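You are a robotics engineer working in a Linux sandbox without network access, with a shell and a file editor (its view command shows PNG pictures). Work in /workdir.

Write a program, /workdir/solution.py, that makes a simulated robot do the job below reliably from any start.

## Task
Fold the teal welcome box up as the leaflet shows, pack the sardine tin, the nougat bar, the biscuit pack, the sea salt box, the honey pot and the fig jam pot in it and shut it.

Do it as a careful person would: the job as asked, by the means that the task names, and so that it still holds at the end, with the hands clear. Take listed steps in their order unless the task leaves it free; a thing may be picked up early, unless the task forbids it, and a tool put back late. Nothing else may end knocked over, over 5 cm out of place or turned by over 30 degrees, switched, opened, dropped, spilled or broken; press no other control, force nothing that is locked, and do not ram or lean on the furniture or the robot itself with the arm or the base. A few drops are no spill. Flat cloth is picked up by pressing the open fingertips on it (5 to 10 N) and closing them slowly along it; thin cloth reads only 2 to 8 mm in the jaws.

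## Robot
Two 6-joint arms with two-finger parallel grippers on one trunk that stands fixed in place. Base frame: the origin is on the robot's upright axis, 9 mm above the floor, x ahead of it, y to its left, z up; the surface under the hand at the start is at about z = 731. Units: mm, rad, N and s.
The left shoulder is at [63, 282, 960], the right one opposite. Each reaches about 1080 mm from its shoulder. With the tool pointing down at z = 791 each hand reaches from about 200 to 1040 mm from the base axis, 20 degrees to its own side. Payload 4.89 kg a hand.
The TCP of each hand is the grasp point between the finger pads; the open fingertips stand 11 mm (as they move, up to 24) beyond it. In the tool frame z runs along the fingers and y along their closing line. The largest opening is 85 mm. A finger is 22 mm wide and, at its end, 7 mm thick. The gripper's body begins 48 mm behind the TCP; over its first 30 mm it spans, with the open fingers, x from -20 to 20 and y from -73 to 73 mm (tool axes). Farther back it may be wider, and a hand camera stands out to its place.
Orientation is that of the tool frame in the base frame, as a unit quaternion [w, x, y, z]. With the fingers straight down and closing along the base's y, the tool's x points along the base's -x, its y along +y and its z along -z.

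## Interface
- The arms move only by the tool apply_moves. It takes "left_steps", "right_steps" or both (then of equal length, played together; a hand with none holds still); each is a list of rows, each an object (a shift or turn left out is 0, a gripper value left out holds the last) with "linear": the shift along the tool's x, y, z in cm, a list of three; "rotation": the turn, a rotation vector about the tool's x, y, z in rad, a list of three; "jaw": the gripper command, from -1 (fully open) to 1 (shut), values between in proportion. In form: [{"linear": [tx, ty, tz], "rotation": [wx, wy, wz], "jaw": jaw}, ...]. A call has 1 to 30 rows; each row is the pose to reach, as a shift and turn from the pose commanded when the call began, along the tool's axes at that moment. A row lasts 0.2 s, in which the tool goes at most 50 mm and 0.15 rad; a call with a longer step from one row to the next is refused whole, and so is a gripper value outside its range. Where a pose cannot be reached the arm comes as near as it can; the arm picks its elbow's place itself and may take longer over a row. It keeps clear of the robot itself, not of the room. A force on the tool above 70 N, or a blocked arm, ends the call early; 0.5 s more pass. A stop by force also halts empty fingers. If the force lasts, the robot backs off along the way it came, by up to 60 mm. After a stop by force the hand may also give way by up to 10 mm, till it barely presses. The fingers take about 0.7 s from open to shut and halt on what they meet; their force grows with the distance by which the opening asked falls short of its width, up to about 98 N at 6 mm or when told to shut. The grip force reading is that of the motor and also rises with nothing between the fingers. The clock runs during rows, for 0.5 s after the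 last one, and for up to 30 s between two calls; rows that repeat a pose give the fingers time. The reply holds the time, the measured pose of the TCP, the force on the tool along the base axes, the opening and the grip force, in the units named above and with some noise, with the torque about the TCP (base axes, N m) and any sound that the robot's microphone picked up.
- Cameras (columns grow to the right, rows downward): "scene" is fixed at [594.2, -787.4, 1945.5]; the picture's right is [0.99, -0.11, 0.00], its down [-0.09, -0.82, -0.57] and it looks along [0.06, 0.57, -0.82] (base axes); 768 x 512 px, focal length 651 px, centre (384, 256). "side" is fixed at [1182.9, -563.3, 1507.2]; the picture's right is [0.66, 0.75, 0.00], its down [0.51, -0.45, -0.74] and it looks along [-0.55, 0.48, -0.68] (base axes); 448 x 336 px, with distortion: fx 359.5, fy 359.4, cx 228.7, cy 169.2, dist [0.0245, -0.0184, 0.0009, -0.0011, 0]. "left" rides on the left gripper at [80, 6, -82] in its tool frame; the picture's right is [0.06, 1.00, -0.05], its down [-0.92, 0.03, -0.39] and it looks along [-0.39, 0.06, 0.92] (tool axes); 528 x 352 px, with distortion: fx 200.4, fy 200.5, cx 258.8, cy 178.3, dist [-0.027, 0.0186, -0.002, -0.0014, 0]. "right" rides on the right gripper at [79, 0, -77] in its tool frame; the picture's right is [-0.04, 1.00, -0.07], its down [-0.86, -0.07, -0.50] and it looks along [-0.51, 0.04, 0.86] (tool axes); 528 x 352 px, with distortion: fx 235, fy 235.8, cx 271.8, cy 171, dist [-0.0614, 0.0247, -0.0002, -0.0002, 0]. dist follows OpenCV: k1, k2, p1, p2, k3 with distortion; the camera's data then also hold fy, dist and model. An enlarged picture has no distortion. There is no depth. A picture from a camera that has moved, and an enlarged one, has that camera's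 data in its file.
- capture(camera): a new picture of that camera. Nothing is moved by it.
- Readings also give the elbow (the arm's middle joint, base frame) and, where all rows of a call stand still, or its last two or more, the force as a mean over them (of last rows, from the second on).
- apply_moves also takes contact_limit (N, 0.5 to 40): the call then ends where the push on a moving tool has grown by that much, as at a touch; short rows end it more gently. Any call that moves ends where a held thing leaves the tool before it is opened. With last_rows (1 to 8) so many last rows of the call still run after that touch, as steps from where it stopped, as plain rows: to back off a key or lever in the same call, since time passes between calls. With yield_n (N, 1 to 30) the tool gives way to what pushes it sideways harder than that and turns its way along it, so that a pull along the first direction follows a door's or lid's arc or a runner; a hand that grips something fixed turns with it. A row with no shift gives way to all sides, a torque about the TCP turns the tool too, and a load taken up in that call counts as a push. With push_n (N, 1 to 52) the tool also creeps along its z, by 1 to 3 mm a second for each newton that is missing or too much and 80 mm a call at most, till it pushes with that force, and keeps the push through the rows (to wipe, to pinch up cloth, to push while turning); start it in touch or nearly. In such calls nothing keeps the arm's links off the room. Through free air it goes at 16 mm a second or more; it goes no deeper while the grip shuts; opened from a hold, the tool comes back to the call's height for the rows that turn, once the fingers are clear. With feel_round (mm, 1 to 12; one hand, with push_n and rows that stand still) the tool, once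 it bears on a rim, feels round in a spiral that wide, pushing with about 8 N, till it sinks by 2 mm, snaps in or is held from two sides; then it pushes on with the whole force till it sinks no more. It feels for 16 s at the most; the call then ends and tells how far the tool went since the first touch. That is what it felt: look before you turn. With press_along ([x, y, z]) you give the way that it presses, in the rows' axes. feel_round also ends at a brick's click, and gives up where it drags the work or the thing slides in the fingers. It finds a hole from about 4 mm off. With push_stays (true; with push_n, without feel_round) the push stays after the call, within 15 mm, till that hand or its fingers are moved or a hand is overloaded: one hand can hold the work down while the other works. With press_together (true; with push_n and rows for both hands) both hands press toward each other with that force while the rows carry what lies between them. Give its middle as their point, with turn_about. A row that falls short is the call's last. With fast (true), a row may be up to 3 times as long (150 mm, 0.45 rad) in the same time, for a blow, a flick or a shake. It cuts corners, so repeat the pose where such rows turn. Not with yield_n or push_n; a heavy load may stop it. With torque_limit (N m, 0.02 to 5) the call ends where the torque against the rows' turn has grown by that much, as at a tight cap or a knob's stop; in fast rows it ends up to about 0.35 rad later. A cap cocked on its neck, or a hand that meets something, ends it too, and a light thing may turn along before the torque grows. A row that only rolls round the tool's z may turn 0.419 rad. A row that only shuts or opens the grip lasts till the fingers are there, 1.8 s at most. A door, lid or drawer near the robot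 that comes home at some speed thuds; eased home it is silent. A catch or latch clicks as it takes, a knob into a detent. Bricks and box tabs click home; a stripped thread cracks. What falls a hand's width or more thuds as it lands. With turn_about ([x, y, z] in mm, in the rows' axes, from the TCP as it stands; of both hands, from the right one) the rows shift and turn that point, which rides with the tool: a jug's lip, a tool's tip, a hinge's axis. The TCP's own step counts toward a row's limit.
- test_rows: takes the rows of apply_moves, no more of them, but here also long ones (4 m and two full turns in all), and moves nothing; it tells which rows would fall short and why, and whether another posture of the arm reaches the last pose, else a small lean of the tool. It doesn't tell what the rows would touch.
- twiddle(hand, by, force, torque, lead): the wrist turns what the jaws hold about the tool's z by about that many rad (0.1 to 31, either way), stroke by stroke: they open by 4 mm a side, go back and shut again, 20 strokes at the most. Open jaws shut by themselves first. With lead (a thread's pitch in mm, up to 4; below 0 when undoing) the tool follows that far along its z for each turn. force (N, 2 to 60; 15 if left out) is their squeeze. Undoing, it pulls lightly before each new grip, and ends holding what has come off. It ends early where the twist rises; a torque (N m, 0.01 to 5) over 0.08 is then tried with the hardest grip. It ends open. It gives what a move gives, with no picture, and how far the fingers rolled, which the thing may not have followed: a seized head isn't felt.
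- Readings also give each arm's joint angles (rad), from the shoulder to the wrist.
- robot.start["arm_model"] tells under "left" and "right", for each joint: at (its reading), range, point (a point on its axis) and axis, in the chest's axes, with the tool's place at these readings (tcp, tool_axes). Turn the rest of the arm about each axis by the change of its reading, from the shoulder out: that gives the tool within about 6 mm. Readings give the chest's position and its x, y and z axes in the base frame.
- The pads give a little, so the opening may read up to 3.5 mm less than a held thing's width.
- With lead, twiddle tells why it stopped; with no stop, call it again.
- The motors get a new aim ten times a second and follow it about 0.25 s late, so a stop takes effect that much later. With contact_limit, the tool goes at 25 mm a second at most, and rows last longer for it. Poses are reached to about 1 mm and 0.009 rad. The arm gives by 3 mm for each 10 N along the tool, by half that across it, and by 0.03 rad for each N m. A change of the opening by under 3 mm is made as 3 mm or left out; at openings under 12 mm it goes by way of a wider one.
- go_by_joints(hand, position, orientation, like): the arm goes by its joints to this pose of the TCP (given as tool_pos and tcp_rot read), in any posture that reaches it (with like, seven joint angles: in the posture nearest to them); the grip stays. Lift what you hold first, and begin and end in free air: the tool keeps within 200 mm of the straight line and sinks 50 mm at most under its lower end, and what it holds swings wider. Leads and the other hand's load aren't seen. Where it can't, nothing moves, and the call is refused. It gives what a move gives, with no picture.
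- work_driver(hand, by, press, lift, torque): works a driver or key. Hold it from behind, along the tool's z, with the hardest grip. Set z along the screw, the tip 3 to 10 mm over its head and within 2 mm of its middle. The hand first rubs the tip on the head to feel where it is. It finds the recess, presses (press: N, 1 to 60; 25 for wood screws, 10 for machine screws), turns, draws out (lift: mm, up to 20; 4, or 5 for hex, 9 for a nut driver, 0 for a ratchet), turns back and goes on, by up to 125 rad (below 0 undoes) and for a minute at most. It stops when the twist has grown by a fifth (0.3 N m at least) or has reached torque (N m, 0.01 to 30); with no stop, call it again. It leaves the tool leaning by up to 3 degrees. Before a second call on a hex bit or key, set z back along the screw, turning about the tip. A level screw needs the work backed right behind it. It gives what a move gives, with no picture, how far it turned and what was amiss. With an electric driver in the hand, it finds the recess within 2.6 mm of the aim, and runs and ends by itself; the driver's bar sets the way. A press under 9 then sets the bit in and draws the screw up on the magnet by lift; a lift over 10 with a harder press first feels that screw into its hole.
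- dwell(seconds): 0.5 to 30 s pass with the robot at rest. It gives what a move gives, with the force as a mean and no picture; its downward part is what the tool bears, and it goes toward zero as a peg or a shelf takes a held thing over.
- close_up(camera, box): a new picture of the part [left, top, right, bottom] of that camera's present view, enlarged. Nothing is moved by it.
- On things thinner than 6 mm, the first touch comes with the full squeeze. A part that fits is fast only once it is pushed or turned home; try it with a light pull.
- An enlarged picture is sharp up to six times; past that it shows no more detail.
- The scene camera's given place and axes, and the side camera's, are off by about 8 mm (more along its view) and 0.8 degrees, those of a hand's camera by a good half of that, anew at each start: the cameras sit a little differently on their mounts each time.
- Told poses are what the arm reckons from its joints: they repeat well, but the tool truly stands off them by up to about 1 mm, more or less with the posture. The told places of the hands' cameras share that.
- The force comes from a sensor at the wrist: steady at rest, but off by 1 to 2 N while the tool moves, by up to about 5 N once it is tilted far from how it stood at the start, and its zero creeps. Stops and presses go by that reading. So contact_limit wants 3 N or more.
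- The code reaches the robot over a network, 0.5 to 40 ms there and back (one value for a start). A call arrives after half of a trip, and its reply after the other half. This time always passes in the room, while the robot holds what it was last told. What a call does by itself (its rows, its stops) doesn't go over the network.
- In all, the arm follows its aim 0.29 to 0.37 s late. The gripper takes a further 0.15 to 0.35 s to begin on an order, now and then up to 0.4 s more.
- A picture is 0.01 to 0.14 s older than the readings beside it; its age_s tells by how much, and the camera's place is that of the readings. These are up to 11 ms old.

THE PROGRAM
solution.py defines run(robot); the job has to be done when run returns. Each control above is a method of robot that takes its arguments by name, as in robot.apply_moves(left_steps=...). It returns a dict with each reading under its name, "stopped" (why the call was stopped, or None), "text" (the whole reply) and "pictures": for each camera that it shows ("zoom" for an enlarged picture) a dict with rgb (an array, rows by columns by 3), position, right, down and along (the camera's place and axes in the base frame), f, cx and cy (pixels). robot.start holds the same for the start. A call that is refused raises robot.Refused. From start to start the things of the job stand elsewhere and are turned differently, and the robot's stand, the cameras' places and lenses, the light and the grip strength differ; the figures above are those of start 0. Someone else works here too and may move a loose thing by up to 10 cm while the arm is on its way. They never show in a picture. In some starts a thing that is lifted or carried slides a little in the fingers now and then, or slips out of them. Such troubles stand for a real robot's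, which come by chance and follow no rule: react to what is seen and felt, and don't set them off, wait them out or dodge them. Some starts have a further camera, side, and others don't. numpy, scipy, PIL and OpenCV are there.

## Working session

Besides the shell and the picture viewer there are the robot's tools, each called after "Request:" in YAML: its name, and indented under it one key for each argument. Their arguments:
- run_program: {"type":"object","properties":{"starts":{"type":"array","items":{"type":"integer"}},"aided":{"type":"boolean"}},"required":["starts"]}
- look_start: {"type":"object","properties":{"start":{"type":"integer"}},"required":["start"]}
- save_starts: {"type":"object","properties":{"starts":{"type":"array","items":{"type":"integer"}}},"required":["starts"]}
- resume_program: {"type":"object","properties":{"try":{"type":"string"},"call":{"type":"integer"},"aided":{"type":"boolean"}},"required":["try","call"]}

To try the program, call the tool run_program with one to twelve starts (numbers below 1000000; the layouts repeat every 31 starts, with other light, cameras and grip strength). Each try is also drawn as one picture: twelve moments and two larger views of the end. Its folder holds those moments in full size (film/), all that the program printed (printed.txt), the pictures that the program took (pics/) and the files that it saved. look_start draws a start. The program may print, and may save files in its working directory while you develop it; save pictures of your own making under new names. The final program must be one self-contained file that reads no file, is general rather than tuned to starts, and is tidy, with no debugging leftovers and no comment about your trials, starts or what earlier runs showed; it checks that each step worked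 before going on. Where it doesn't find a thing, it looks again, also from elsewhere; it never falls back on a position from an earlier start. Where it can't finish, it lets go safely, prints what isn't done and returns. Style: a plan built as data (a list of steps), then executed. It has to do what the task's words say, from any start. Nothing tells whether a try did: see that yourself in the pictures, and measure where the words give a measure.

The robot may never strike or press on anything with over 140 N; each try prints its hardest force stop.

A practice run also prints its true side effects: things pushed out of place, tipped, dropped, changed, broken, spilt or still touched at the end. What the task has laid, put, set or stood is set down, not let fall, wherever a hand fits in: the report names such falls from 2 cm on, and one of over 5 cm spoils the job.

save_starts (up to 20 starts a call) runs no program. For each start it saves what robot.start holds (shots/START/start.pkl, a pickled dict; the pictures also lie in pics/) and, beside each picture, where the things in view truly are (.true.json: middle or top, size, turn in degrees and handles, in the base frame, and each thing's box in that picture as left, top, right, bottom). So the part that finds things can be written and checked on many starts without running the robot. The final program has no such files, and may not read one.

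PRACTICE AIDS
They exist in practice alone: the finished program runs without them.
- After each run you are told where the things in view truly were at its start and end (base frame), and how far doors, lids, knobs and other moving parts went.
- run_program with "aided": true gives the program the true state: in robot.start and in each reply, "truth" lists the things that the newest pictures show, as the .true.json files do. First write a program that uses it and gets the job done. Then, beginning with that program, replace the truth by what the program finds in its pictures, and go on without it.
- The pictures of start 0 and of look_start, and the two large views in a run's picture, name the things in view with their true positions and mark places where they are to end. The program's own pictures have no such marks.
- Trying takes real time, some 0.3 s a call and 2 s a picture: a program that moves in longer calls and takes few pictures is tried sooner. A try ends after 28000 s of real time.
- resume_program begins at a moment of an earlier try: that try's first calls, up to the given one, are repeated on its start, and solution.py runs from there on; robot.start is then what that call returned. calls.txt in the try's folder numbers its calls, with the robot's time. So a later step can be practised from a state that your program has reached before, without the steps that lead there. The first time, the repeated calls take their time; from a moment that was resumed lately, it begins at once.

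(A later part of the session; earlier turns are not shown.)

```bash
cd /workdir; cat src/p5_carry.py src/p7_plan.py
```

```text
# ---------------------------------------------------------------------------------- carrying things

@dataclass(frozen=True)
class Grip:
    """How a hand holds a thing: leaning about the closing line, with the fingers this far down its sides."""
    hand: str
    lean: float
    depth: float
    lengthwise: bool

    def width(self, thing):
        return thing.size[0 if self.lengthwise else 1]

    def spins(self, thing):
        square = thing.size[0] < 1.1 * thing.size[1]
        return np.arange(0, 360, 15 if thing.lid else 90 if square else 180) + 90 * self.lengthwise

    def pose(self, thing, spin, play, side_lean=0.0):
        """The hand's pose in the thing's frame, open by `play` more than the thing is wide."""
        back = self.depth / 2 * np.tan(np.radians(self.lean))
        tip = turn(Z, spin) @ vec(-back, 0, thing.size[2] - self.depth)
        return tip, turn(Z, spin) @ turn(X, side_lean) @ tool(0, self.lean), min(self.width(thing) + play, 85)


def grips(thing):
    """All grips worth trying with what speaks against each, the best first."""
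    deepest = min(0.6 * thing.size[2], 20)
    depths = [deepest] + [depth for depth in (15, 11.5, 9) if depth < deepest - 1]
    ways = (False, True) if 1.1 * thing.size[1] < thing.size[0] < 73 else (False,)
    ranked = [(abs(lean) / 10 + (lean < 0) / 2 + (deepest - depth) / 3 + lengthwise, Grip(hand, lean, depth, lengthwise))
              for hand, lean, depth, lengthwise in product(HANDS, range(-54, 55, 6), depths, ways)]
    return sorted(ranked, key=lambda pair: pair[0])


def lifted(pose, height, gap=None):
    return pose[0] + height * Z, pose[1], gap


def fits(arms, hand, frame, pose, relief, margin, lift):
    return (arms.lack(hand, lifted(pose, lift, pose[2]), frame) < 0
            and relief.depth(hand_at(frame, pose), margin) < -1.5)


def way_to_take(arms, thing, grip, relief):
    """The best pose in which to take the thing with this grip, as (cost, pose), or None."""
    def ways(skew, side_lean, play, margin):
        for spin in grip.spins(thing):
            pose = grip.pose(thing, spin + skew, play + 0.6 * abs(skew), side_lean)
            if fits(arms, grip.hand, thing.frame, pose, relief, margin, 20):
                yield abs(wrap(thing.frame.yaw + spin - home)) / 120, pose

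    toward = arms.shoulder[grip.hand] - thing.frame.origin
    home = heading(toward)
    if np.hypot(*toward[:2]) > 990 + 5 * abs(grip.lean):
        return None
    tries = product((0,) if thing.lid else (0, 12, -12, 24, -24), (0, 6, -6, 12, -12), ((24, 6), (14, 3)))
    for cost, skew, side_lean, room in sorted((abs(skew) / 5 + abs(side_lean) / 2 + 1.5 * (room[0] < 20), skew, side_lean, room)
                                              for skew, side_lean, room in tries):
        best = min(ways(skew, side_lean, *room), key=lambda way: way[0], default=None)
        if best:
            return cost + best[0], best[1]


def plan_move(arms, thing, relief, places, margin):
    """The best (grip, pose to take, place, pose to put) that brings the thing to one of the places."""
    best, least = None, np.inf
    for cost, grip in grips(thing):
        if cost >= least:
            break
        take = way_to_take(arms, thing, grip, relief)
        if not take or cost + take[0] >= least:
            continue
        for (place_cost, place), spin, tilt in product(places, grip.spins(thing), (0, 6, -6)):
            home = heading(arms.shoulder[grip.hand] - place.origin)
            total = cost + take[0] + place_cost + abs(tilt) / 10 + abs(wrap(place.yaw + spin - home)) / 120
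            if total < least:
                pose = grip.pose(thing, spin, 5, tilt)
                pose = lifted(pose, grip.width(thing) / 2 * abs(cos_sin(tilt)[1]), pose[2])
                if fits(arms, grip.hand, place, pose, relief, margin, 55):
                    best, least = (grip, take[1], place, pose), total
    return best


def take(job, name, plan_for):
    """Pick a thing up as plan_for(thing) says, looking again just before; returns the plan."""
    arms = job.arms
    for _ in range(4):
        view = find_near(job, name, job.things[name].frame.origin)
        if not view:
            find_thing(job, name)
            continue
        thing = job.things[name]
        plan = plan_for(thing)
        if not plan:
            return None
        grip, (tip, rot, gap) = plan[:2]

        def pose_at(thing):
            return arms.frame.from_base(thing.frame.to_base(tip)), arms.frame.rot.T @ thing.frame.rot @ rot, gap

        fly(job, grip.hand, arms.within_reach(grip.hand, lifted(pose_at(thing), 55, gap)), job.relief())
        thing, share = fit_thing([view, job.look(grip.hand)], thing)
        if share < 0.6:
            continue
        if thing.lid:
            thing.frame.yaw = job.things[name].frame.yaw
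        job.things[name], pose = thing, pose_at(thing)
        arms.move(grip.hand, lifted(pose, 20))
        if arms.lower(grip.hand, pose, 8) < 4 and squeeze(arms, grip.hand, pose, grip.width(thing)):
            thing.size[:2] *= arms.width(grip.hand) / grip.width(thing)
            arms.move(grip.hand, lifted(pose, 20), step=10, carrying=True)
            return plan
        arms.move(grip.hand, (*arms.pose(grip.hand), gap), wait=3)
        arms.move(grip.hand, arms.within_reach(grip.hand, lifted(pose, 55)))
    raise Trouble(f"the {name} could not be gripped")


def squeeze(arms, hand, pose, width):
    """Close the jaws by small steps till they bear on a thing of about this width."""
    for gap in np.arange(width + 2, width - 12, -3.1):
        arms.move(hand, lifted(pose, 0, gap), wait=3)
        if arms.width(hand) > gap + 1.2:
            return arms.width(hand) < width + 7
    return False


def put(job, name, grip, place, pose):
    """Carry the held thing to a place and set it down; in the box, the place follows the box."""
    arms, hand, thing = job.arms, grip.hand, job.things[name]
    where = arms.frame.from_base(place.origin), place.yaw - arms.frame.yaw
    pose = arms.frame.from_base(place.to_base(pose[0])), arms.frame.rot.T @ place.rot @ pose[1], None
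    width, in_box = arms.width(hand), where[0][2] > 1
    fly(job, hand, lifted(pose, 55), job.relief(name), thing.size[2] - grip.depth, step=30, carrying=True)
    if in_box:
        job.eyes.track_box(hand)
        arms.move(hand, lifted(pose, 55), carrying=True)
    if arms.width(hand) < width - 1:
        raise Dropped("it slipped out of the fingers")
    short = arms.lower(hand, lifted(pose, -1), 4, carrying=True)
    pose = arms.pose(hand)
    arms.move(hand, lifted(pose, 0, width + 5), wait=3)
    arms.move(hand, lifted(pose, 55 - short), step=20)
    thing.frame = Frame(arms.frame.to_base(where[0]), arms.frame.yaw + where[1])


def slots(frame, thing, sizes):
    """Where in the box a thing may go, clear of the flap and the wings, as (cost, frame)."""
    length, width = thing.size[:2]
    behind = 78 - sizes["nougat bar"][1]
    pot = max(sizes["honey pot"][1], sizes["fig jam pot"][1])
    front = np.clip(behind - pot - 9 - sizes["sardine tin"][1], -62, -55)
    middle = (front + sizes["sardine tin"][1] + behind) / 2
    places = {"sardine tin": [(length / 2 - 83, front + width / 2)],
              "nougat bar": [(-24, 78 - width / 2)],
              "biscuit pack": [(82 - length / 2, width / 2 - 54)],
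              "sea salt box": [(55, 38), (55, 54)],
              "honey pot": [(-55, middle)],
              "fig jam pot": [(3, middle), (-3, middle)]}[thing.name]
    return [(rank / 2, frame.moved(x, y, z=CARD)) for rank, (x, y) in enumerate(places)]


def spare_places(arms, thing, table, relief, wanted):
    """Nearby free places on the table, as (cost, frame), at which wanted(thing) holds."""
    spots = grid_around(thing.frame.origin, 330, 330)[::5, ::5].reshape(-1, 3)
    spots[:, 2] = arms.frame.origin[2]
    margin = int(thing.size[1] / 2 + 14)
    spots = spots[(outside(spots, table) < -50) & (relief.depth(spots[:, None], margin) < 1)]
    places = []
    for spot in sorted(spots, key=lambda spot: np.linalg.norm(spot - thing.frame.origin)):
        toward = min((shoulder - spot for shoulder in arms.shoulder.values()), key=np.linalg.norm)
        if np.hypot(*toward[:2]) > 950 or any(np.linalg.norm(spot - place.origin) < 35 for _, place in places):
            continue
        for yaw in (0, 45, -45, 90):
            there = replace(thing, frame=Frame(spot, heading(toward) + yaw))
            if relief.depth(there.rim(), 12) < 1 and wanted(there):
                places.append((np.linalg.norm(spot - thing.frame.origin) / 100, there.frame))
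                break
        if len(places) == 6:
            break
    return places


def handy(arms, thing, relief):
    """Whether the nearer hand can take the thing squarely, with about the lean that packing needs."""
    hand = min(HANDS, key=lambda hand: np.linalg.norm(arms.shoulder[hand] - thing.frame.origin))
    grip = Grip(hand, 15, 0.5 * thing.size[2], False)
    return any(fits(arms, hand, thing.frame, grip.pose(thing, spin, 24), relief, 6, 30) for spin in grip.spins(thing))


def move_aside(job, name, wanted):
    def plan_for(thing):
        relief = job.relief(name)
        return plan_move(job.arms, thing, relief, spare_places(job.arms, thing, job.table_outline, relief, wanted), 4)

    plan = take(job, name, plan_for)
    if not plan:
        raise Trouble(f"there is no way to move the {name}")
    put(job, name, plan[0], *plan[2:])


def lies_in_box(job, name):
    frame = job.arms.frame
    if not find_near(job, name, frame.to_base(CARD * Z)):
        return False
    return outside(frame.from_base(job.things[name].footprint()), rectangle(-90, 90, -68, 84)).max() < 0


def pack(job, name):
    arms = job.arms

    def plan_for(thing):
        sizes = {other.name: other.size for other in job.things.values()}
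        return plan_move(arms, thing, job.relief(name), slots(arms.frame, thing, sizes), 1)

    plan = take(job, name, plan_for)
    if not plan:
        relief = job.relief(name)
        move_aside(job, name, lambda thing: handy(arms, thing, relief))
        plan = take(job, name, plan_for)
    if not plan:
        raise Trouble(f"there is no way to bring the {name} into the box")
    put(job, name, plan[0], *plan[2:])
    if not lies_in_box(job, name):
        raise Trouble(f"the {name} is not seen in its place in the box")


# ---------------------------------------------------------------------------------- making room

OPEN_BOX = {**dict.fromkeys(PANELS, 90.0), "floor": 0.0, "back wall": 25.0, "lid": 8.0, "flap": 58.0}
WORK_ZONES = [rectangle(-150, 150, -146, 143), rectangle(-97, 97, -196, 343), rectangle(-136, 136, 140, 290),
              rectangle(-60, 60, -228, 385), rectangle(-186, 186, -100, 100)]


def in_the_way(thing, start, goal):
    """Whether the thing lies where the blank is slid along or where the hands work on it."""
    rim = thing.rim()
    on_the_way = [Frame(start.origin + share * (goal.origin - start.origin), start.yaw + share * (goal.yaw - start.yaw))
                  for share in (0.35, 0.7)]
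    return any(outside(frame.from_base(rim), zone).min() < 0 for frame, zone in
               [(start, rectangle(100, 186, -90, 0)), *product(on_the_way, WORK_ZONES[:3]), *product([goal], WORK_ZONES)])


def farthest_poses():
    """The poses that stretch the arms most; of each list of (hand, pose), one has to be reached."""
    poses = {"left": [pry_poses("left")["front"], (vec(0, -45, 80), tool(), 20), (vec(0, -167, 65), tool(0, 0, -30), 47),
                      (vec(-140, -115, 85), tool(0, 21), 0), (vec(-55, 60, 75), tool(0, 24), 45),
                      (vec(-137, 40, 205), wing_tool(-1, 21), 0), (vec(-135, 150, 210), wing_tool(-1, 21), 0),
                      (vec(0, -167, 110), tool(-90), 26), (vec(0, -55, 105), tool(-90), 0)],
             "right": [pry_poses("right")["lid"], (vec(0, 360, 70), turn(X, -35) @ tool(-90), 26),
                       (vec(-140, 115, 85), tool(0, 21), 0), (vec(-45, -36, 75), tool(0, 24), 50),
                       (vec(0, 320, 25), tool(0, 0, 52), 0), (vec(0, 290, 130), tool(0, 0, 51), 85)]}
    return [[(hand, pry_poses(hand)["far side"]) for hand in HANDS],
            *([(hand, pose)] for hand in HANDS for pose in poses[hand])]


def work_place(job):
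    """The nearest place for the blank at which both hands reach all of their work."""
    arms, start = job.arms, job.arms.frame
    fixtures = Relief(job.fixtures, start)
    blank = raised(np.vstack([rim_points(outline, 15)[0] for _, _, outline in PANELS.values()]), 2)
    needs = farthest_poses()
    shifts = sorted((np.hypot(x, y) + 2.5 * abs(yaw), x, y, yaw) for x, y, yaw in
                    product(range(0, 121, 10), range(-100, 101, 10), range(-28, 29, 4)))
    best, least = None, np.inf
    for cost, *shift in shifts:
        if cost >= least:
            break
        goal = start.moved(*shift)
        reached = []
        for ways in needs:
            lack, pose = min(((arms.lack(hand, pose, goal), pose) for hand, pose in ways), key=lambda way: way[0])
            if lack > -6:
                break
            reached.append(hand_at(goal, pose))
        else:
            cost += 40 * sum(in_the_way(thing, start, goal) for thing in job.things.values())
            cost += 200 * sum(fixtures.depth(points, 4) > 1 for points in [goal.to_base(blank), *reached])
            cost += 10 * max(0, outside(goal.to_base(raised(PANELS["floor"][2], 0)), job.table_outline).max() + 25)
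            if cost < least:
                best, least = goal, cost
    if not best:
        raise Trouble("the box lies out of reach")
    return best


def make_room(job):
    """Choose where to fold the box, and move aside what is in the way or could not be reached later."""
    arms, start = job.arms, job.arms.frame
    goal = job.work_place = work_place(job)
    for name in sorted(THINGS, key=lambda name: job.things[name].frame.origin[0]):
        thing = job.things[name]
        later = Relief(job.fixtures, goal, OPEN_BOX, [other for other in job.things.values() if other is not thing])
        if in_the_way(thing, start, goal) or not any(way_to_take(arms, thing, grip, later) for _, grip in grips(thing)):
            move_aside(job, name, lambda there: handy(arms, there, later) and not in_the_way(
                replace(there, size=there.size + 16), start, goal))
            arms.rest(*HANDS)

# ---------------------------------------------------------------------------------- the plan

# What to do, how often to try it, the function that does it, and its arguments.
PLAN = [
    ("find the flat box", 3, find_blank),
    ("find the table and the things on it", 1, map_table),
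    ("make room to work", 3, make_room),
    ("fold the near side up", 2, fold_side, "near side", 1),
    ("draw the box within reach", 2, draw_closer),
    ("fold the far side up", 2, fold_side, "far side", -1),
    ("turn the far front ear in", 2, fold_ear, "far front ear", -1, "left"),
    ("turn the near front ear in", 2, fold_ear, "near front ear", 1, "left"),
    ("raise the front wall", 2, raise_front),
    ("roll the inner wall over the ears", 3, roll_front),
    ("turn the far back ear in", 2, fold_ear, "far back ear", -1, "right"),
    ("turn the near back ear in", 2, fold_ear, "near back ear", 1, "right"),
    ("raise the back wall", 2, raise_back),
    ("take the lid up", 2, take_lid),
    ("fold the far wing in", 2, fold_wing, "far wing", -1),
    ("fold the near wing in", 2, fold_wing, "near wing", 1),
    ("fold the flap", 1, fold_flap),
    *((f"pack the {name}", 4, pack, name) for name in THINGS),
    ("shut the lid", 1, shut_lid),
]


def attempt(job, tries, action, arguments):
    for tries_left in reversed(range(tries)):
        try:
            return action(job, *arguments)
        except Trouble as trouble:
            if not tries_left:
                raise
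            print(f"Trying again: {trouble}.")
            for hand in HANDS:
                job.arms.lift_off(hand)


def let_go(job):
    """Open the jaws, take the hands off the work and move them clear."""
    arms = job.arms
    for hand in HANDS:
        arms.lift_off(hand)
        arms.settle(hand)
        if arms.width(hand) > arms.gap[hand] + 1:
            arms.move(hand, (*arms.pose(hand), arms.width(hand) + 15), wait=4)
    arms.rest(*HANDS, height=270)


def run(robot):
    job = Job(robot)
    for number, (_, tries, action, *arguments) in enumerate(PLAN):
        try:
            attempt(job, tries, action, arguments)
        except (Trouble, robot.Refused) as trouble:
            print(f"Stopped: {trouble}. Not done: {'; '.join(step[0] for step in PLAN[number:])}.")
            break
    else:
        print("The box is folded, packed and shut.")
    let_go(job)
```

```bash
cd /workdir; cat src/p6_fold.py; cat src/dev_log.py src/dev_b.py
```

```text
# ---------------------------------------------------------------------------------- folding

PRY_GAP = 26.0
GIVE = 0.36  # mm that a hand gives way for each newton across it
FLOOR_HOLD = ((0, -50), tool(-90, 0, -14))


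def pry_poses(hand):
    """Where the fingers stand, upright, to lift the far side, the front and the lid off the table."""
    return {"far side": (vec(-SIDE_EDGE - 18, SIDE[hand] * 45, 0), tool(), PRY_GAP),
            "front": (vec(0, FRONT_EDGE - 18, 0), tool(-90), PRY_GAP),
            "lid": (vec(0, FLAP_EDGE + 18, 0), tool(-90), PRY_GAP)}


def pry(arms, hand, edge, inward, lean, rot, lift, push):
    """Get the fingers under a flat panel: one drags its edge up, the other takes it over lower down.

    The wrist leans along `lean` meanwhile. Returns the edge's point as it was felt.
    """
    half = PRY_GAP / 2 + 7
    sense = -lean @ np.cross(Z, inward)
    first, second = (PAD * inward - half * lean) @ rot, (PAD * inward + half * lean) @ rot
    roll = np.degrees(np.arcsin(lift / (2 * half)))
    level = turn(Z, -4 * sense) @ rot
    raised = turn(inward, roll * sense) @ level
    swapped = turn(inward, roll * sense) @ turn(Z, 4 * sense) @ rot

    def corner_at(point, pose_rot=level, corner=first):
        return point - pose_rot @ corner, pose_rot, PRY_GAP

    start = edge - half * lean
    arms.travel(hand, corner_at(start - 7 * inward + 8 * Z))
    arms.move(hand, corner_at(start - 7 * inward - Z), corner_at(start + 3 * inward - Z), step=4)
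    felt = arms.pose(hand)[0] + level @ first
    pressed = felt + inward * push * GIVE
    beside = pressed + 2 * half * cos_sin(roll)[0] * lean
    arms.move(hand, corner_at(pressed - 0.3 * Z),
              corner_at(pressed + (lift + 0.5) * Z + 0.7 * inward, raised),
              corner_at(beside + Z + 0.7 * inward, swapped, second), step=2.2)
    return felt + half * lean


def stand_by(arms, hand):
    """Hover beside the box on the hand's own side, with the box in view."""
    arms.lift_off(hand)
    arms.hover(hand, (-30, SIDE[hand] * 170, 150), tool(0, 10), PRY_GAP)


def hold_down(job, hand, place, rot, force):
    """Hold the box down with one hand, while the other one's camera sees where it lies."""
    job.arms.hover(hand, (*place, 70), rot, 0)
    job.eyes.track_box(OTHER[hand])
    job.arms.press(hand, place, rot, force)
    job.eyes.track_box(OTHER[hand])


def hold_floor(job, hand):
    """Hold the floor down, the wrist leaning out of the other hand's way."""
    if hand not in job.arms.pressing:
        stand_by(job.arms, OTHER[hand])
        place = vec(0, SIDE[hand] * 58, 20)
        lean = job.arms.least_lean(hand, lambda lean: [(place, tool(0, lean, SIDE[hand] * 25), 0)])
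        hold_down(job, hand, place[:2], tool(0, lean, SIDE[hand] * 25), 50)


def draw_closer(job):
    """Take the standing near side between the fingers and slide the box to its place of work."""
    arms = job.arms
    for _ in range(3):
        goal = Frame(arms.frame.from_base(job.work_place.origin), job.work_place.yaw - arms.frame.yaw)
        if np.linalg.norm(goal.origin) + 3 * abs(goal.yaw) < 6:
            return
        tip, rot = vec(HALF_X + 1, -10, 28), tool(-90)
        arms.lift_off("right")
        arms.rest("right")
        arms.travel("left", (tip, rot, 30))
        arms.move("left", (tip, rot, 0), wait=4)
        tip, rot = goal.to_base(tip), goal.rot @ rot
        arms.move("left", (tip, rot, None), step=5, wait=1)
        arms.move("left", (tip, rot, 30), wait=3)
        arms.move("left", (tip + 60 * Z, rot, None))
        arms.frame = job.work_place
        arms.hover("left", (-20, -80, 150), tool(0, 10), PRY_GAP)
        job.eyes.track_box("left")
    raise Trouble("the box does not follow the hand")


def angle_from_above(job, hand, panel, point):
    """Hover with the camera over the point and measure the panel's angle."""
    job.arms.hover(hand, point + (-35, 0, 55), tool(), height=80)
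    return job.eyes.measure_angle(hand, panel)


def fold_side(job, panel, sign):
    """Lift a side wall and bend it well past upright, so that it stays up when it springs back."""
    arms, rot = job.arms, tool()
    hand = "left" if sign > 0 else min(HANDS, key=lambda hand: max(arms.lack(hand, pry_poses(hand)["far side"]), -15))
    hold_floor(job, OTHER[hand])
    y, hinge, depth, bend = SIDE[hand] * 45, HALF_X, 9.0, 156

    def on_face(angle, radius, gap=None, deeper=0.0):
        c, s = cos_sin(angle)
        return vec(sign * (hinge + PAD + radius * c + 1.5 * s), y, 1.5 + radius * s - 1.5 * c - deeper), rot, gap

    def under_edge(angle):
        c, s = cos_sin(angle)
        return vec(sign * (hinge + PAD + 46.5 * c + 1.5 * s), y, 49.5 * s - 7), rot, None

    for push in (12, 15, 18, 20):
        if job.angles[panel] < 15:
            edge = pry(arms, hand, vec(sign * SIDE_EDGE, y, 0), -sign * X, SIDE[hand] * Y, rot, 7, push)
            hinge = sign * edge[0] - WALL
        else:
            arms.travel(hand, (vec(sign * (SIDE_EDGE + 16), y, 4), rot, PRY_GAP), 75)
        arms.move(hand, *map(under_edge, (12, 20, 30, 40, 50, 60)), on_face(75, 40), on_face(90, 37))
        arms.move(hand, on_face(95, 39, 0))
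        for _ in range(6):
            arms.move(hand, *(on_face(angle, 40) for angle in (112, 125, 140)), on_face(bend, 40, None, depth), step=15)
            lag = arms.pose(hand)[0][2] - on_face(bend, 40)[0][2]
            if lag < 2 - depth:
                break
            depth = min(14.0, depth + 0.7 * (lag - 2.7))
        arms.move(hand, *(on_face(angle, 37) for angle in (120, 100, 80, 65)))
        if angle_from_above(job, hand, panel, vec(sign * HALF_X, y, 50)) > 83:
            job.angles.update(dict.fromkeys(hanging_on(panel)[1:], -31.0))  # the floor has bent the ears back
            return
        bend += 3 * (job.angles[panel] > 15)
    raise Trouble(f"the {panel} does not stay up")


def fold_ear(job, panel, sign, hand):
    """Swing an ear of a standing side wall inward, far enough to stay across the box."""
    arms, end, bend = job.arms, SIDE[hand], 164 if hand == "left" else 168
    hinge = vec(sign * HALF_X, end * EAR_HINGE, 0)
    if hand == "left":
        hold_floor(job, "right")
    else:
        hold_tray(job)

    def on_face(angle, lean):
        # High up and drawing toward the crease, the fingers keep the ear's corner out of the floor's slot.
        c, s = cos_sin(angle)
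        normal = vec(sign * c, end * s, 0)
        radius, height = np.interp(angle, (-55, 30, 110), (38, 46, 37)), np.interp(angle, (110, 145), (32, 22))
        return against(hinge + vec(-sign * s * radius, end * c * radius, height) + 1.5 * normal, normal, tool(0, lean))

    lean = arms.least_lean(hand, lambda lean: [lifted(on_face(-55, lean), 46, 0)])
    for _ in range(3):
        start = max(job.angles[panel] - 35, -55) if job.angles[panel] > 20 else -55
        arms.travel(hand, on_face(start, lean), 75)
        angles = [*np.arange(start + 15, bend, 15), *[bend, 140, 120, 140] * 3, *np.linspace(bend, 60, 6)]
        arms.move(hand, *(on_face(angle, lean) for angle in angles), step=25)
        if angle_from_above(job, hand, panel, vec(sign * 70, end * 100, 50)) > (72 if hand == "left" else 79):
            return
        bend += 4
    raise Trouble(f"the {panel} does not stay in")


def raise_front(job):
    """Lift the front panel, bend its top over first and then raise the wall."""
    arms, rot = job.arms, tool(-90)
    hold_floor(job, "right")

    def circle(angle, radius=78, y=0.0, z=1.5):
        return y - radius * cos_sin(angle)[0], z + radius * cos_sin(angle)[1]

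    way = [(-100 * cos_sin(angle)[0], 103 * cos_sin(angle)[1] - 12) for angle in (12, 20, 28)]
    way += [circle(angle, 53, -46, 2 - (angle - 40) / 12) for angle in (50, 65, 76)]
    way += [*map(circle, (52, 62, 72, 82, 90, 100, 110, 117)), (41, 60), (43, 50), (43, 50), (43, 50), (41, 60)]
    way += [*map(circle, (117, 100, 85)), (-30, 78), (-60, 75), (-70, 110)]
    for push in (12, 15, 18):
        edge = pry(arms, "left", vec(0, FRONT_EDGE, 0), Y, X, rot, 12, push)
        arms.frame = arms.frame.moved(0, np.clip(edge[1] - FRONT_EDGE, -2, 2))
        arms.move("left", *((vec(0, y - HALF_Y - PAD, z), rot, None) for y, z in way))
        arms.hover("left", (0, -175, 110), tool(0, 0, -30), 47)
        if job.eyes.measure_front("left") > 20:
            return
        job.eyes.track_box("left")
    raise Trouble("the front wall does not come up")


def roll_front(job):
    """Roll the inner wall over the ears, pinch it and push it down till its tabs click into the floor."""
    arms = job.arms
    hold_floor(job, "right")

    def inner_tip(y, z, lean, gap):
        return vec(0, y - HALF_Y, z) - gap / 2 * upright(lean), tool(0, 0, -lean), gap

    def folding(angle, lean):
        c, s = cos_sin(angle)
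        y = 6.8 + 33 * c + s
        return inner_tip(y, 50.7 - 33 * s - 1.5 * c, lean, (y + 2.5) / cos_sin(lean)[0])

    arms.travel("left", inner_tip(-60, 75, 30, 47), 100)
    over = ((-30, 77), (-10, 78), (10, 75), (26, 66), (35, 57), (39, 49))
    arms.move("left", *(inner_tip(y, z, 30, 47) for y, z in over), step=7)
    for angle, lean in ((15, 24), (30, 18), (45, 12), (60, 6)):
        arms.move("left", folding(angle, lean), step=3, wait=1)
    for y, z in ((22, 17), (19, 17), (16, 18), (13, 19), (10, 20), (7, 21)):
        arms.move("left", inner_tip(y, z, 0, y + 1.5), step=3, wait=2)
    arms.move("left", *(lifted(inner_tip(8, z, 0, 8.5), 0) for z in (4, 4, 4, 12)), step=3)
    arms.move("left", inner_tip(13, 14, 0, 20), wait=3)
    top = vec(0, 10 - HALF_Y, 0)
    arms.move("left", inner_tip(13, 70, 0, 20), (top + 70 * Z, tool(), 0), step=20, wait=2)
    arms.move("left", (top + 40 * Z, tool(), None), step=5)
    arms.move("left", (top + 90 * Z, tool(), None))
    if arms.clicks < 2:
        raise Trouble("the inner wall's tabs did not click home")
    job.angles.update(dict.fromkeys(LOCKED, 90.0))


def hold_tray(job):
    """Hold the tray down with the left hand, just behind the front wall."""
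    if "left" not in job.arms.pressing:
        stand_by(job.arms, "right")
        hold_down(job, "left", *FLOOR_HOLD, 50)


def raise_back(job):
    """Lift the lid by its end and swing it up, which bends the back wall upright."""
    arms, rot = job.arms, tool(-90)
    corner = vec(0, -PAD, 14) @ rot
    hold_tray(job)

    def at_edge(angle, lean, radius):
        leaning = turn(X, -lean) @ rot
        return HALF_Y * Y + radius * upright(angle) - leaning @ corner, leaning, None

    arc = [(20, 35), (30, 30), (45, 20), (60, 10), (75, 5)]
    for push in (8, 11, 14):
        length = pry(arms, "right", vec(0, FLAP_EDGE, 0), -Y, X, rot, 14, push)[1] - HALF_Y
        way = [(8, 0), (9, 35), *arc, (90, 0), (90, 0), (90, 0), *arc[::-1]]
        arms.move("right", *(at_edge(angle, lean, length - 2.8) for angle, lean in way),
                  at_edge(18, 35, length + 30), step=25)
        arms.hover("right", (0, 330, 230), tool(0, 0, 25), 85, 200)
        if job.eyes.measure_lid("right") > 11:
            return
    raise Trouble("the back wall does not come up")


HELD_WALL = 58.0  # the back wall's angle while the lid is held upright
LID_FOOT = vec(0, HALF_Y, 1.5) + WALL * upright(HELD_WALL)


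def wing_tool(sign, lean):
    """The left hand reaches over the lid's top, turned so that the hands' cameras keep apart."""
    return turn(X, 45) @ tool(15 * sign, lean)


def wing_lean(arms):
    return arms.least_lean("left", lambda lean: [(LID_FOOT + (-135, 38, 167), wing_tool(-1, lean), 0),
                                                 (LID_FOOT + (-137, -70, 162), wing_tool(-1, lean), 0)])


def take_lid(job):
    """Scoop the leaning lid up, grip it across the flap's crease and swing the back wall upright with it."""
    arms = job.arms
    hold_tray(job)
    rot = tool(0, wing_lean(arms))
    slope = lid_slope(job.angles)
    low = min(slope - 8, 14)

    def lower_tip(angle, tilt, depth, gap=85):
        lean = 90 - angle + tilt
        point = vec(0, HALF_Y, 1.5) + (FLAP_EDGE - HALF_Y - depth) * upright(angle)
        return point - max(gap / 2 - 1.5, 0) * upright(-lean), turn(X, -lean) @ rot, gap

    way = [(slope + 15, -30, -12), (low + 10, -30, -12), (low, -30, -12), (low, -25, 15), (24, -15, 15), (36, -5, 15),
           (40, 0, 35, 70), (40, 0, 65, 36)]
    arms.travel("right", lower_tip(*way[0]), 200)
    arms.move("right", *(lower_tip(*point) for point in way), step=30)
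    arms.move("right", lower_tip(40, 0, 65, 12), lower_tip(40, 0, 65, 0), step=4, wait=4)
    if not 1.5 < arms.width("right") < 6:
        arms.move("right", lower_tip(40, 0, 60, 36), lower_tip(40, 0, -30), step=15)
        raise Trouble("the lid is not between the fingers")
    # A light pull keeps the lid's own crease straight; where it slackens tells how deep the grip is.
    way = [(50, 0, 54), (60, 0, 50), (70, 0, 48), (80, 0, 47), *[(70, 0, 47), (88, 3, 47), (88, 3, 47)] * 3]
    arms.move("right", *(lower_tip(*point, 0) for point in way), step=20)
    for depth in range(49, 66, 3):
        arms.move("right", lower_tip(86, 0, depth, 0))
        if arms.force("right")[2] > -5:
            break
    arms.move("right", (LID_FOOT + (arms.pose("right")[0][2] - 1 - WALL) * Z, rot, 0), step=10, wait=1)
    job.angles.update({"back wall": HELD_WALL, "lid": 90 - HELD_WALL})
    arms.lift_off("left")


def fold_wing(job, panel, sign):
    """Hook a wing forward by its top edge, then bend it almost flat onto the lid."""
    arms, bend = job.arms, 172
    rot = wing_tool(sign, wing_lean(arms))

    def beside(out, y, z):
        return LID_FOOT + (sign * (LID_HALF + out), y, z), rot, 0

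    def on_face(angle):
        c, s = cos_sin(angle)
        normal = vec(sign * s, c, 0)
        return against(beside(30 * c, -30 * s, 106)[0] + 1.5 * normal, normal, rot)

    for _ in range(3):
        arms.travel("left", beside(45, -70, 162), 190)
        if job.angles[panel] < 55:
            arms.move("left", beside(40, 35, 166))
            arms.move("left", beside(40, 35, 133), beside(42, 5, 131), beside(34, -20, 122), beside(22, -28, 110), step=8)
        else:
            arms.move("left", on_face(50))
        angles = [*np.linspace(90, bend, 6), *[140, 115, 140, bend] * 3, *np.linspace(bend, 65, 6)]
        arms.move("left", *map(on_face, angles), beside(35, -70, 152), step=15)
        arms.hover("left", *beside(-55 * sign, -107, 152))
        if job.eyes.measure_angle("left", panel) > 86:
            return
        bend += 3
    raise Trouble(f"the {panel} does not stay in")


def fold_flap(job):
    """Take the flap alone and turn it over while the lid is laid back; it is left springy."""
    arms = job.arms
    rot = tool(0, wing_lean(arms))
    hold_down(job, "left", *FLOOR_HOLD, 20)
    grip = arms.pose("right")[0]
    higher = vec(*grip[:2], LID_FOOT[2] + LID + 14)
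    crease = higher[1:] - (HALF_Y, 15.5)
    arms.move("right", (grip - 3 * Y, rot, 12), wait=3)
    arms.move("right", (higher - 3 * Y, rot, 12), (higher, rot, 0), step=20, wait=4)

    def holding(lid, flap, gap=None, out=14):
        along = lid + flap + 5
        radius = np.interp(lid, (40, heading(crease)), (211, np.linalg.norm(crease)))
        return vec(grip[0], HALF_Y, 1.5) + radius * upright(lid) + out * upright(along), turn(X, along - 90) @ rot, gap

    way = (70, 20), (60, 32), (50, 45), (42, 58), (35, 70), (27, 85), (20, 100), (17, 115)
    arms.move("right", *(holding(*point) for point in way), step=15)
    held = 1.5 < arms.width("right") < 6
    arms.move("right", holding(20, 100), holding(25, 80), holding(30, 58), step=15)
    arms.move("right", holding(30, 58, 50), wait=3)
    arms.move("right", holding(30, 58, 50, 70))
    arms.hover("right", (20, 250, 230), tool(0, 15), 85, 200)
    job.angles["flap"] = 58.0
    job.eyes.measure_lid("right")
    if not held or job.eyes.measure_angle("right", "flap") < 35:
        raise Trouble("the flap is not folded")
    arms.lift_off("left")


def shut_lid(job):
    """The right hand swings the lid down while the left tucks the flap in and then presses it flush."""
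    arms, facing = job.arms, tool(-90, 0, -6)

    def on_lid(wall, lid, radius, lean=45):
        normal = upright(wall + lid - 90)
        point = vec(0, HALF_Y, 1.5) + WALL * upright(wall) + radius * upright(wall + lid) + 1.5 * normal
        return against(point, normal, tool(0, 0, lean))

    def face_at(y, z):
        return vec(0, y, z) + PAD * facing[:, 0], facing, 0

    def on_flap(flap):
        tip = vec(0, HALF_Y, 1.5 + WALL) + LID * upright(158) + FLAP * upright(158 + flap) + 1.5 * upright(68 + flap)
        return face_at(tip[1], tip[2] - 7)

    for _ in range(3):
        arms.rest("right")
        arms.hover("left", (-30, -90, 170), tool(0, 10), 0, 170)
        job.eyes.track_box("left")
        arms.travel("left", face_at(-125, 85), 120)
        low = min(lid_slope(job.angles) - 8, 18)
        arms.travel("right", on_lid(low, 3, 215, 40), 200)
        arms.move("right", on_lid(low, 3, 150, 60), step=20)
        way = (35, 6, 150, 55), (55, 10, 150), (75, 14, 150), (86, 22, 150), (89, 35, 140), (89, 45, 120), (89, 55, 100), (89, 70, 80)
        arms.move("right", *(on_lid(*point) for point in way), step=15)
        arms.move("left", *map(on_flap, (50, 60, 70, 80, 90, 100)), face_at(-73, 62), step=5)
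        arms.move_together({"right": [on_lid(89, 76, 80), on_lid(89, 80, 80), on_lid(89, 85, 80)],
                            "left": [face_at(-73, 56), face_at(-74, 56), face_at(-76, 56)]}, step=2.5)
        arms.move("left", face_at(-95, 57), step=8)
        arms.travel("left", (vec(0, -55, 100), tool(-90), 0), 105)
        free = arms.force("left")
        for z in (74, 66, 58, 52.5):
            arms.move("left", (vec(0, -55, z), tool(-90), 0), step=6)
            if (arms.force("left") - free)[2] > 6:
                break
        arms.move("right", (arms.pose("right")[0] + (0, 90, 70), tool(0, 0, 30), 0), step=25)
        arms.rest("right")
        arms.hover("left", (60, -110, 150), tool(-45, 15, -15), 85, 150)
        if job.eyes.lid_is_shut("left"):
            return
    raise Trouble("the lid does not stay shut")



import pickle, traceback
np.set_printoptions(precision=1, suppress=True, linewidth=200)
class Log:
    def __init__(s, robot):
        s.r = robot; s.start = robot.start; s.Refused = robot.Refused; s.shots = []; s.T = {}; s.last = robot.start; s.tag = ''; s.job = None; s.n = -1; s.out = []; s.note(robot.start)
    def note(s, r):
        s.n += 1
        if 'left_tool_pos' in r: s.last = r
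        s.fresh = {t['name']: t for t in r.get('truth') or []}; s.T.update(s.fresh); return r
    def capture(s, camera):
        r = s.note(s.r.capture(camera=camera)); j = s.job
        p = dict(r['pictures'][camera]); p['rgb'] = cv2.imencode('.png', p['rgb'])[1]
        s.shots.append(dict(camera=camera, tag=s.tag, pic=p, T=dict(s.T), fresh=list(s.fresh), state={k: v for k, v in s.last.items() if k not in ('pictures', 'truth')},
                            frame=(j.arms.frame.origin, j.arms.frame.yaw), angles=dict(j.angles), errors=dict(j.eyes.errors)))
        return r
    def __getattr__(s, k):
        return lambda **a: s.note(getattr(s.r, k)(**a))
    def err(s):
        b = s.T['teal welcome box']; F = Frame(vec(*b['centre'][:2], b['foot_top_z'][0]), b['yaw']); f = s.job.arms.frame
        return 'e%.0f,%.0f,%.0f' % (*F.from_base(f.origin)[:2], wrap(f.yaw - F.yaw))
    def dump(s):
        pickle.dump(dict(shots=s.shots, start={k: v for k, v in s.start.items() if k != 'pictures'}), open('log.pkl', 'wb'))
TN = {'far side': 'left side', 'near side': 'right side', 'flap': 'lid flap', 'far wing': 'left lid wing', 'near wing': 'right lid wing'}
def tn(p): return 'teal welcome box ' + TN.get(p, p.replace('far', 'left').replace('near', 'right'))
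def ab(p): return ''.join(w[0] for w in p.split()).upper() if ' ' in p and 'wing' not in p else p.replace(' wing', 'W')
_attempt, _run, _Job, _choose = attempt, run, Job, Eyes.choose
FULL = open('full.txt', 'w')
def say(*a): print(*a, file=FULL, flush=True)
def state(L): return ' '.join('%s%.0f' % (ab(p), L.fresh[tn(p)]['now']) for p in PANELS if tn(p) in L.fresh and abs(L.fresh[tn(p)]['now']) > 1)
def choose(s, view, panel, ranges):
    _choose(s, view, panel, ranges); L = s.arms.robot
    L.out += ['%s=%.0f/%s' % (ab(p), s.angles[p], '%.0f' % L.fresh[tn(p)]['now'] if tn(p) in L.fresh else '?') for p in ranges]
Eyes.choose = choose
_mt = Arms.move_together
def move_together(s, paths, *a, **k):
    try: _mt(s, paths, *a, **k)
    finally:
        for h, P in paths.items():
            say('  c%d t%.0f' % (s.robot.n, s.state['t']), h[0], s.pose(h)[0], 'e', s.pose(h)[0] - P[-1][0], 'F', s.force(h), 'w%.1f' % s.width(h), *[l[:150] for l in s.state['text'].split('\n') if not l.startswith(('t:', 'left', 'right', 'chest'))])
Arms.move_together = move_together
def attempt(job, tries, action, arguments):
    L = job.arms.robot; L.tag = action.__name__ + ' ' + ' '.join(map(str, arguments[:1])); L.out = []; say('STEP', L.tag, 'after call', L.n)
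    if job.table_points is not None:
        A = job.arms; pickle.dump(dict(job={k: v for k, v in job.__dict__.items() if k not in ('arms', 'eyes', 'views', 'things', 'fixtures', 'work_place')}, wp=job.work_place and (job.work_place.origin, job.work_place.yaw), fixtures=job.fixtures[::6, ::6], things={n: (t.size, t.frame.origin, t.frame.yaw) for n, t in job.things.items()},
            arms={k: v for k, v in A.__dict__.items() if k not in ('robot', 'state', 'frame')}, frame=(A.frame.origin, A.frame.yaw), errors=job.eyes.errors, T=L.T, tag=L.tag), open('st%d.pkl' % L.n, 'wb'))
    n0 = L.n
    try: _attempt(job, tries, action, arguments)
    finally:
        if action is not map_table:
            L.capture('scene'); extra = ''
            if action is pack:
                t, b = L.T[arguments[0]], L.T['teal welcome box']; extra = '%s y%.0f t%.0f' % (job.arms.frame.from_base(vec(*t['centre'][:2], t['foot_top_z'][0])).round().astype(int), wrap(t['yaw'] - b['yaw'], 90), t['tilt'])
            line = 'c%d t%.0f %s %s | %s %s' % (n0, L.last['t'], L.tag.replace('fold_ear ', '').replace('fold_side ', '').replace('fold_wing ', ''), ' '.join(L.out), extra or state(L), L.err()); say(line); print(line)
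def Job(robot):
    j = robot.job = _Job(robot)
    if RESUME:
        d = pickle.load(open('/workdir/runs/%s/st%d.pkl' % RESUME, 'rb')); j.angles.update(d['job'].pop('angles')); j.__dict__.update(d['job']); j.arms.__dict__.update(d['arms']); j.arms.frame = Frame(*d['frame']); j.work_place = d['wp'] and Frame(*d['wp']); j.eyes.errors = d['errors']
        j.fixtures = np.kron(d['fixtures'], np.ones((6, 6), np.float32)); j.things = {n: replace(THINGS[n], size=t[0], frame=Frame(*t[1:])) for n, t in d['things'].items()}; robot.T = d['T']; robot.n = RESUME[1]
        while PLAN[0][2].__name__ + ' ' + ' '.join(map(str, PLAN[0][3:4])) != d['tag']: PLAN.pop(0)
        if STEPS: del PLAN[STEPS:]
    return j
def run(robot):
    if RESUME and 'arm_model' not in robot.start: robot.start['arm_model'] = pickle.load(open('/workdir/shots/0/start.pkl', 'rb'))['arm_model']
    L = Log(robot)
    try: _run(L)
    except Exception: print('\n'.join(l[:130] for l in traceback.format_exc().splitlines() if '^^' not in l)[-600:])
    L.dump()
RESUME = None; STEPS = 0
```

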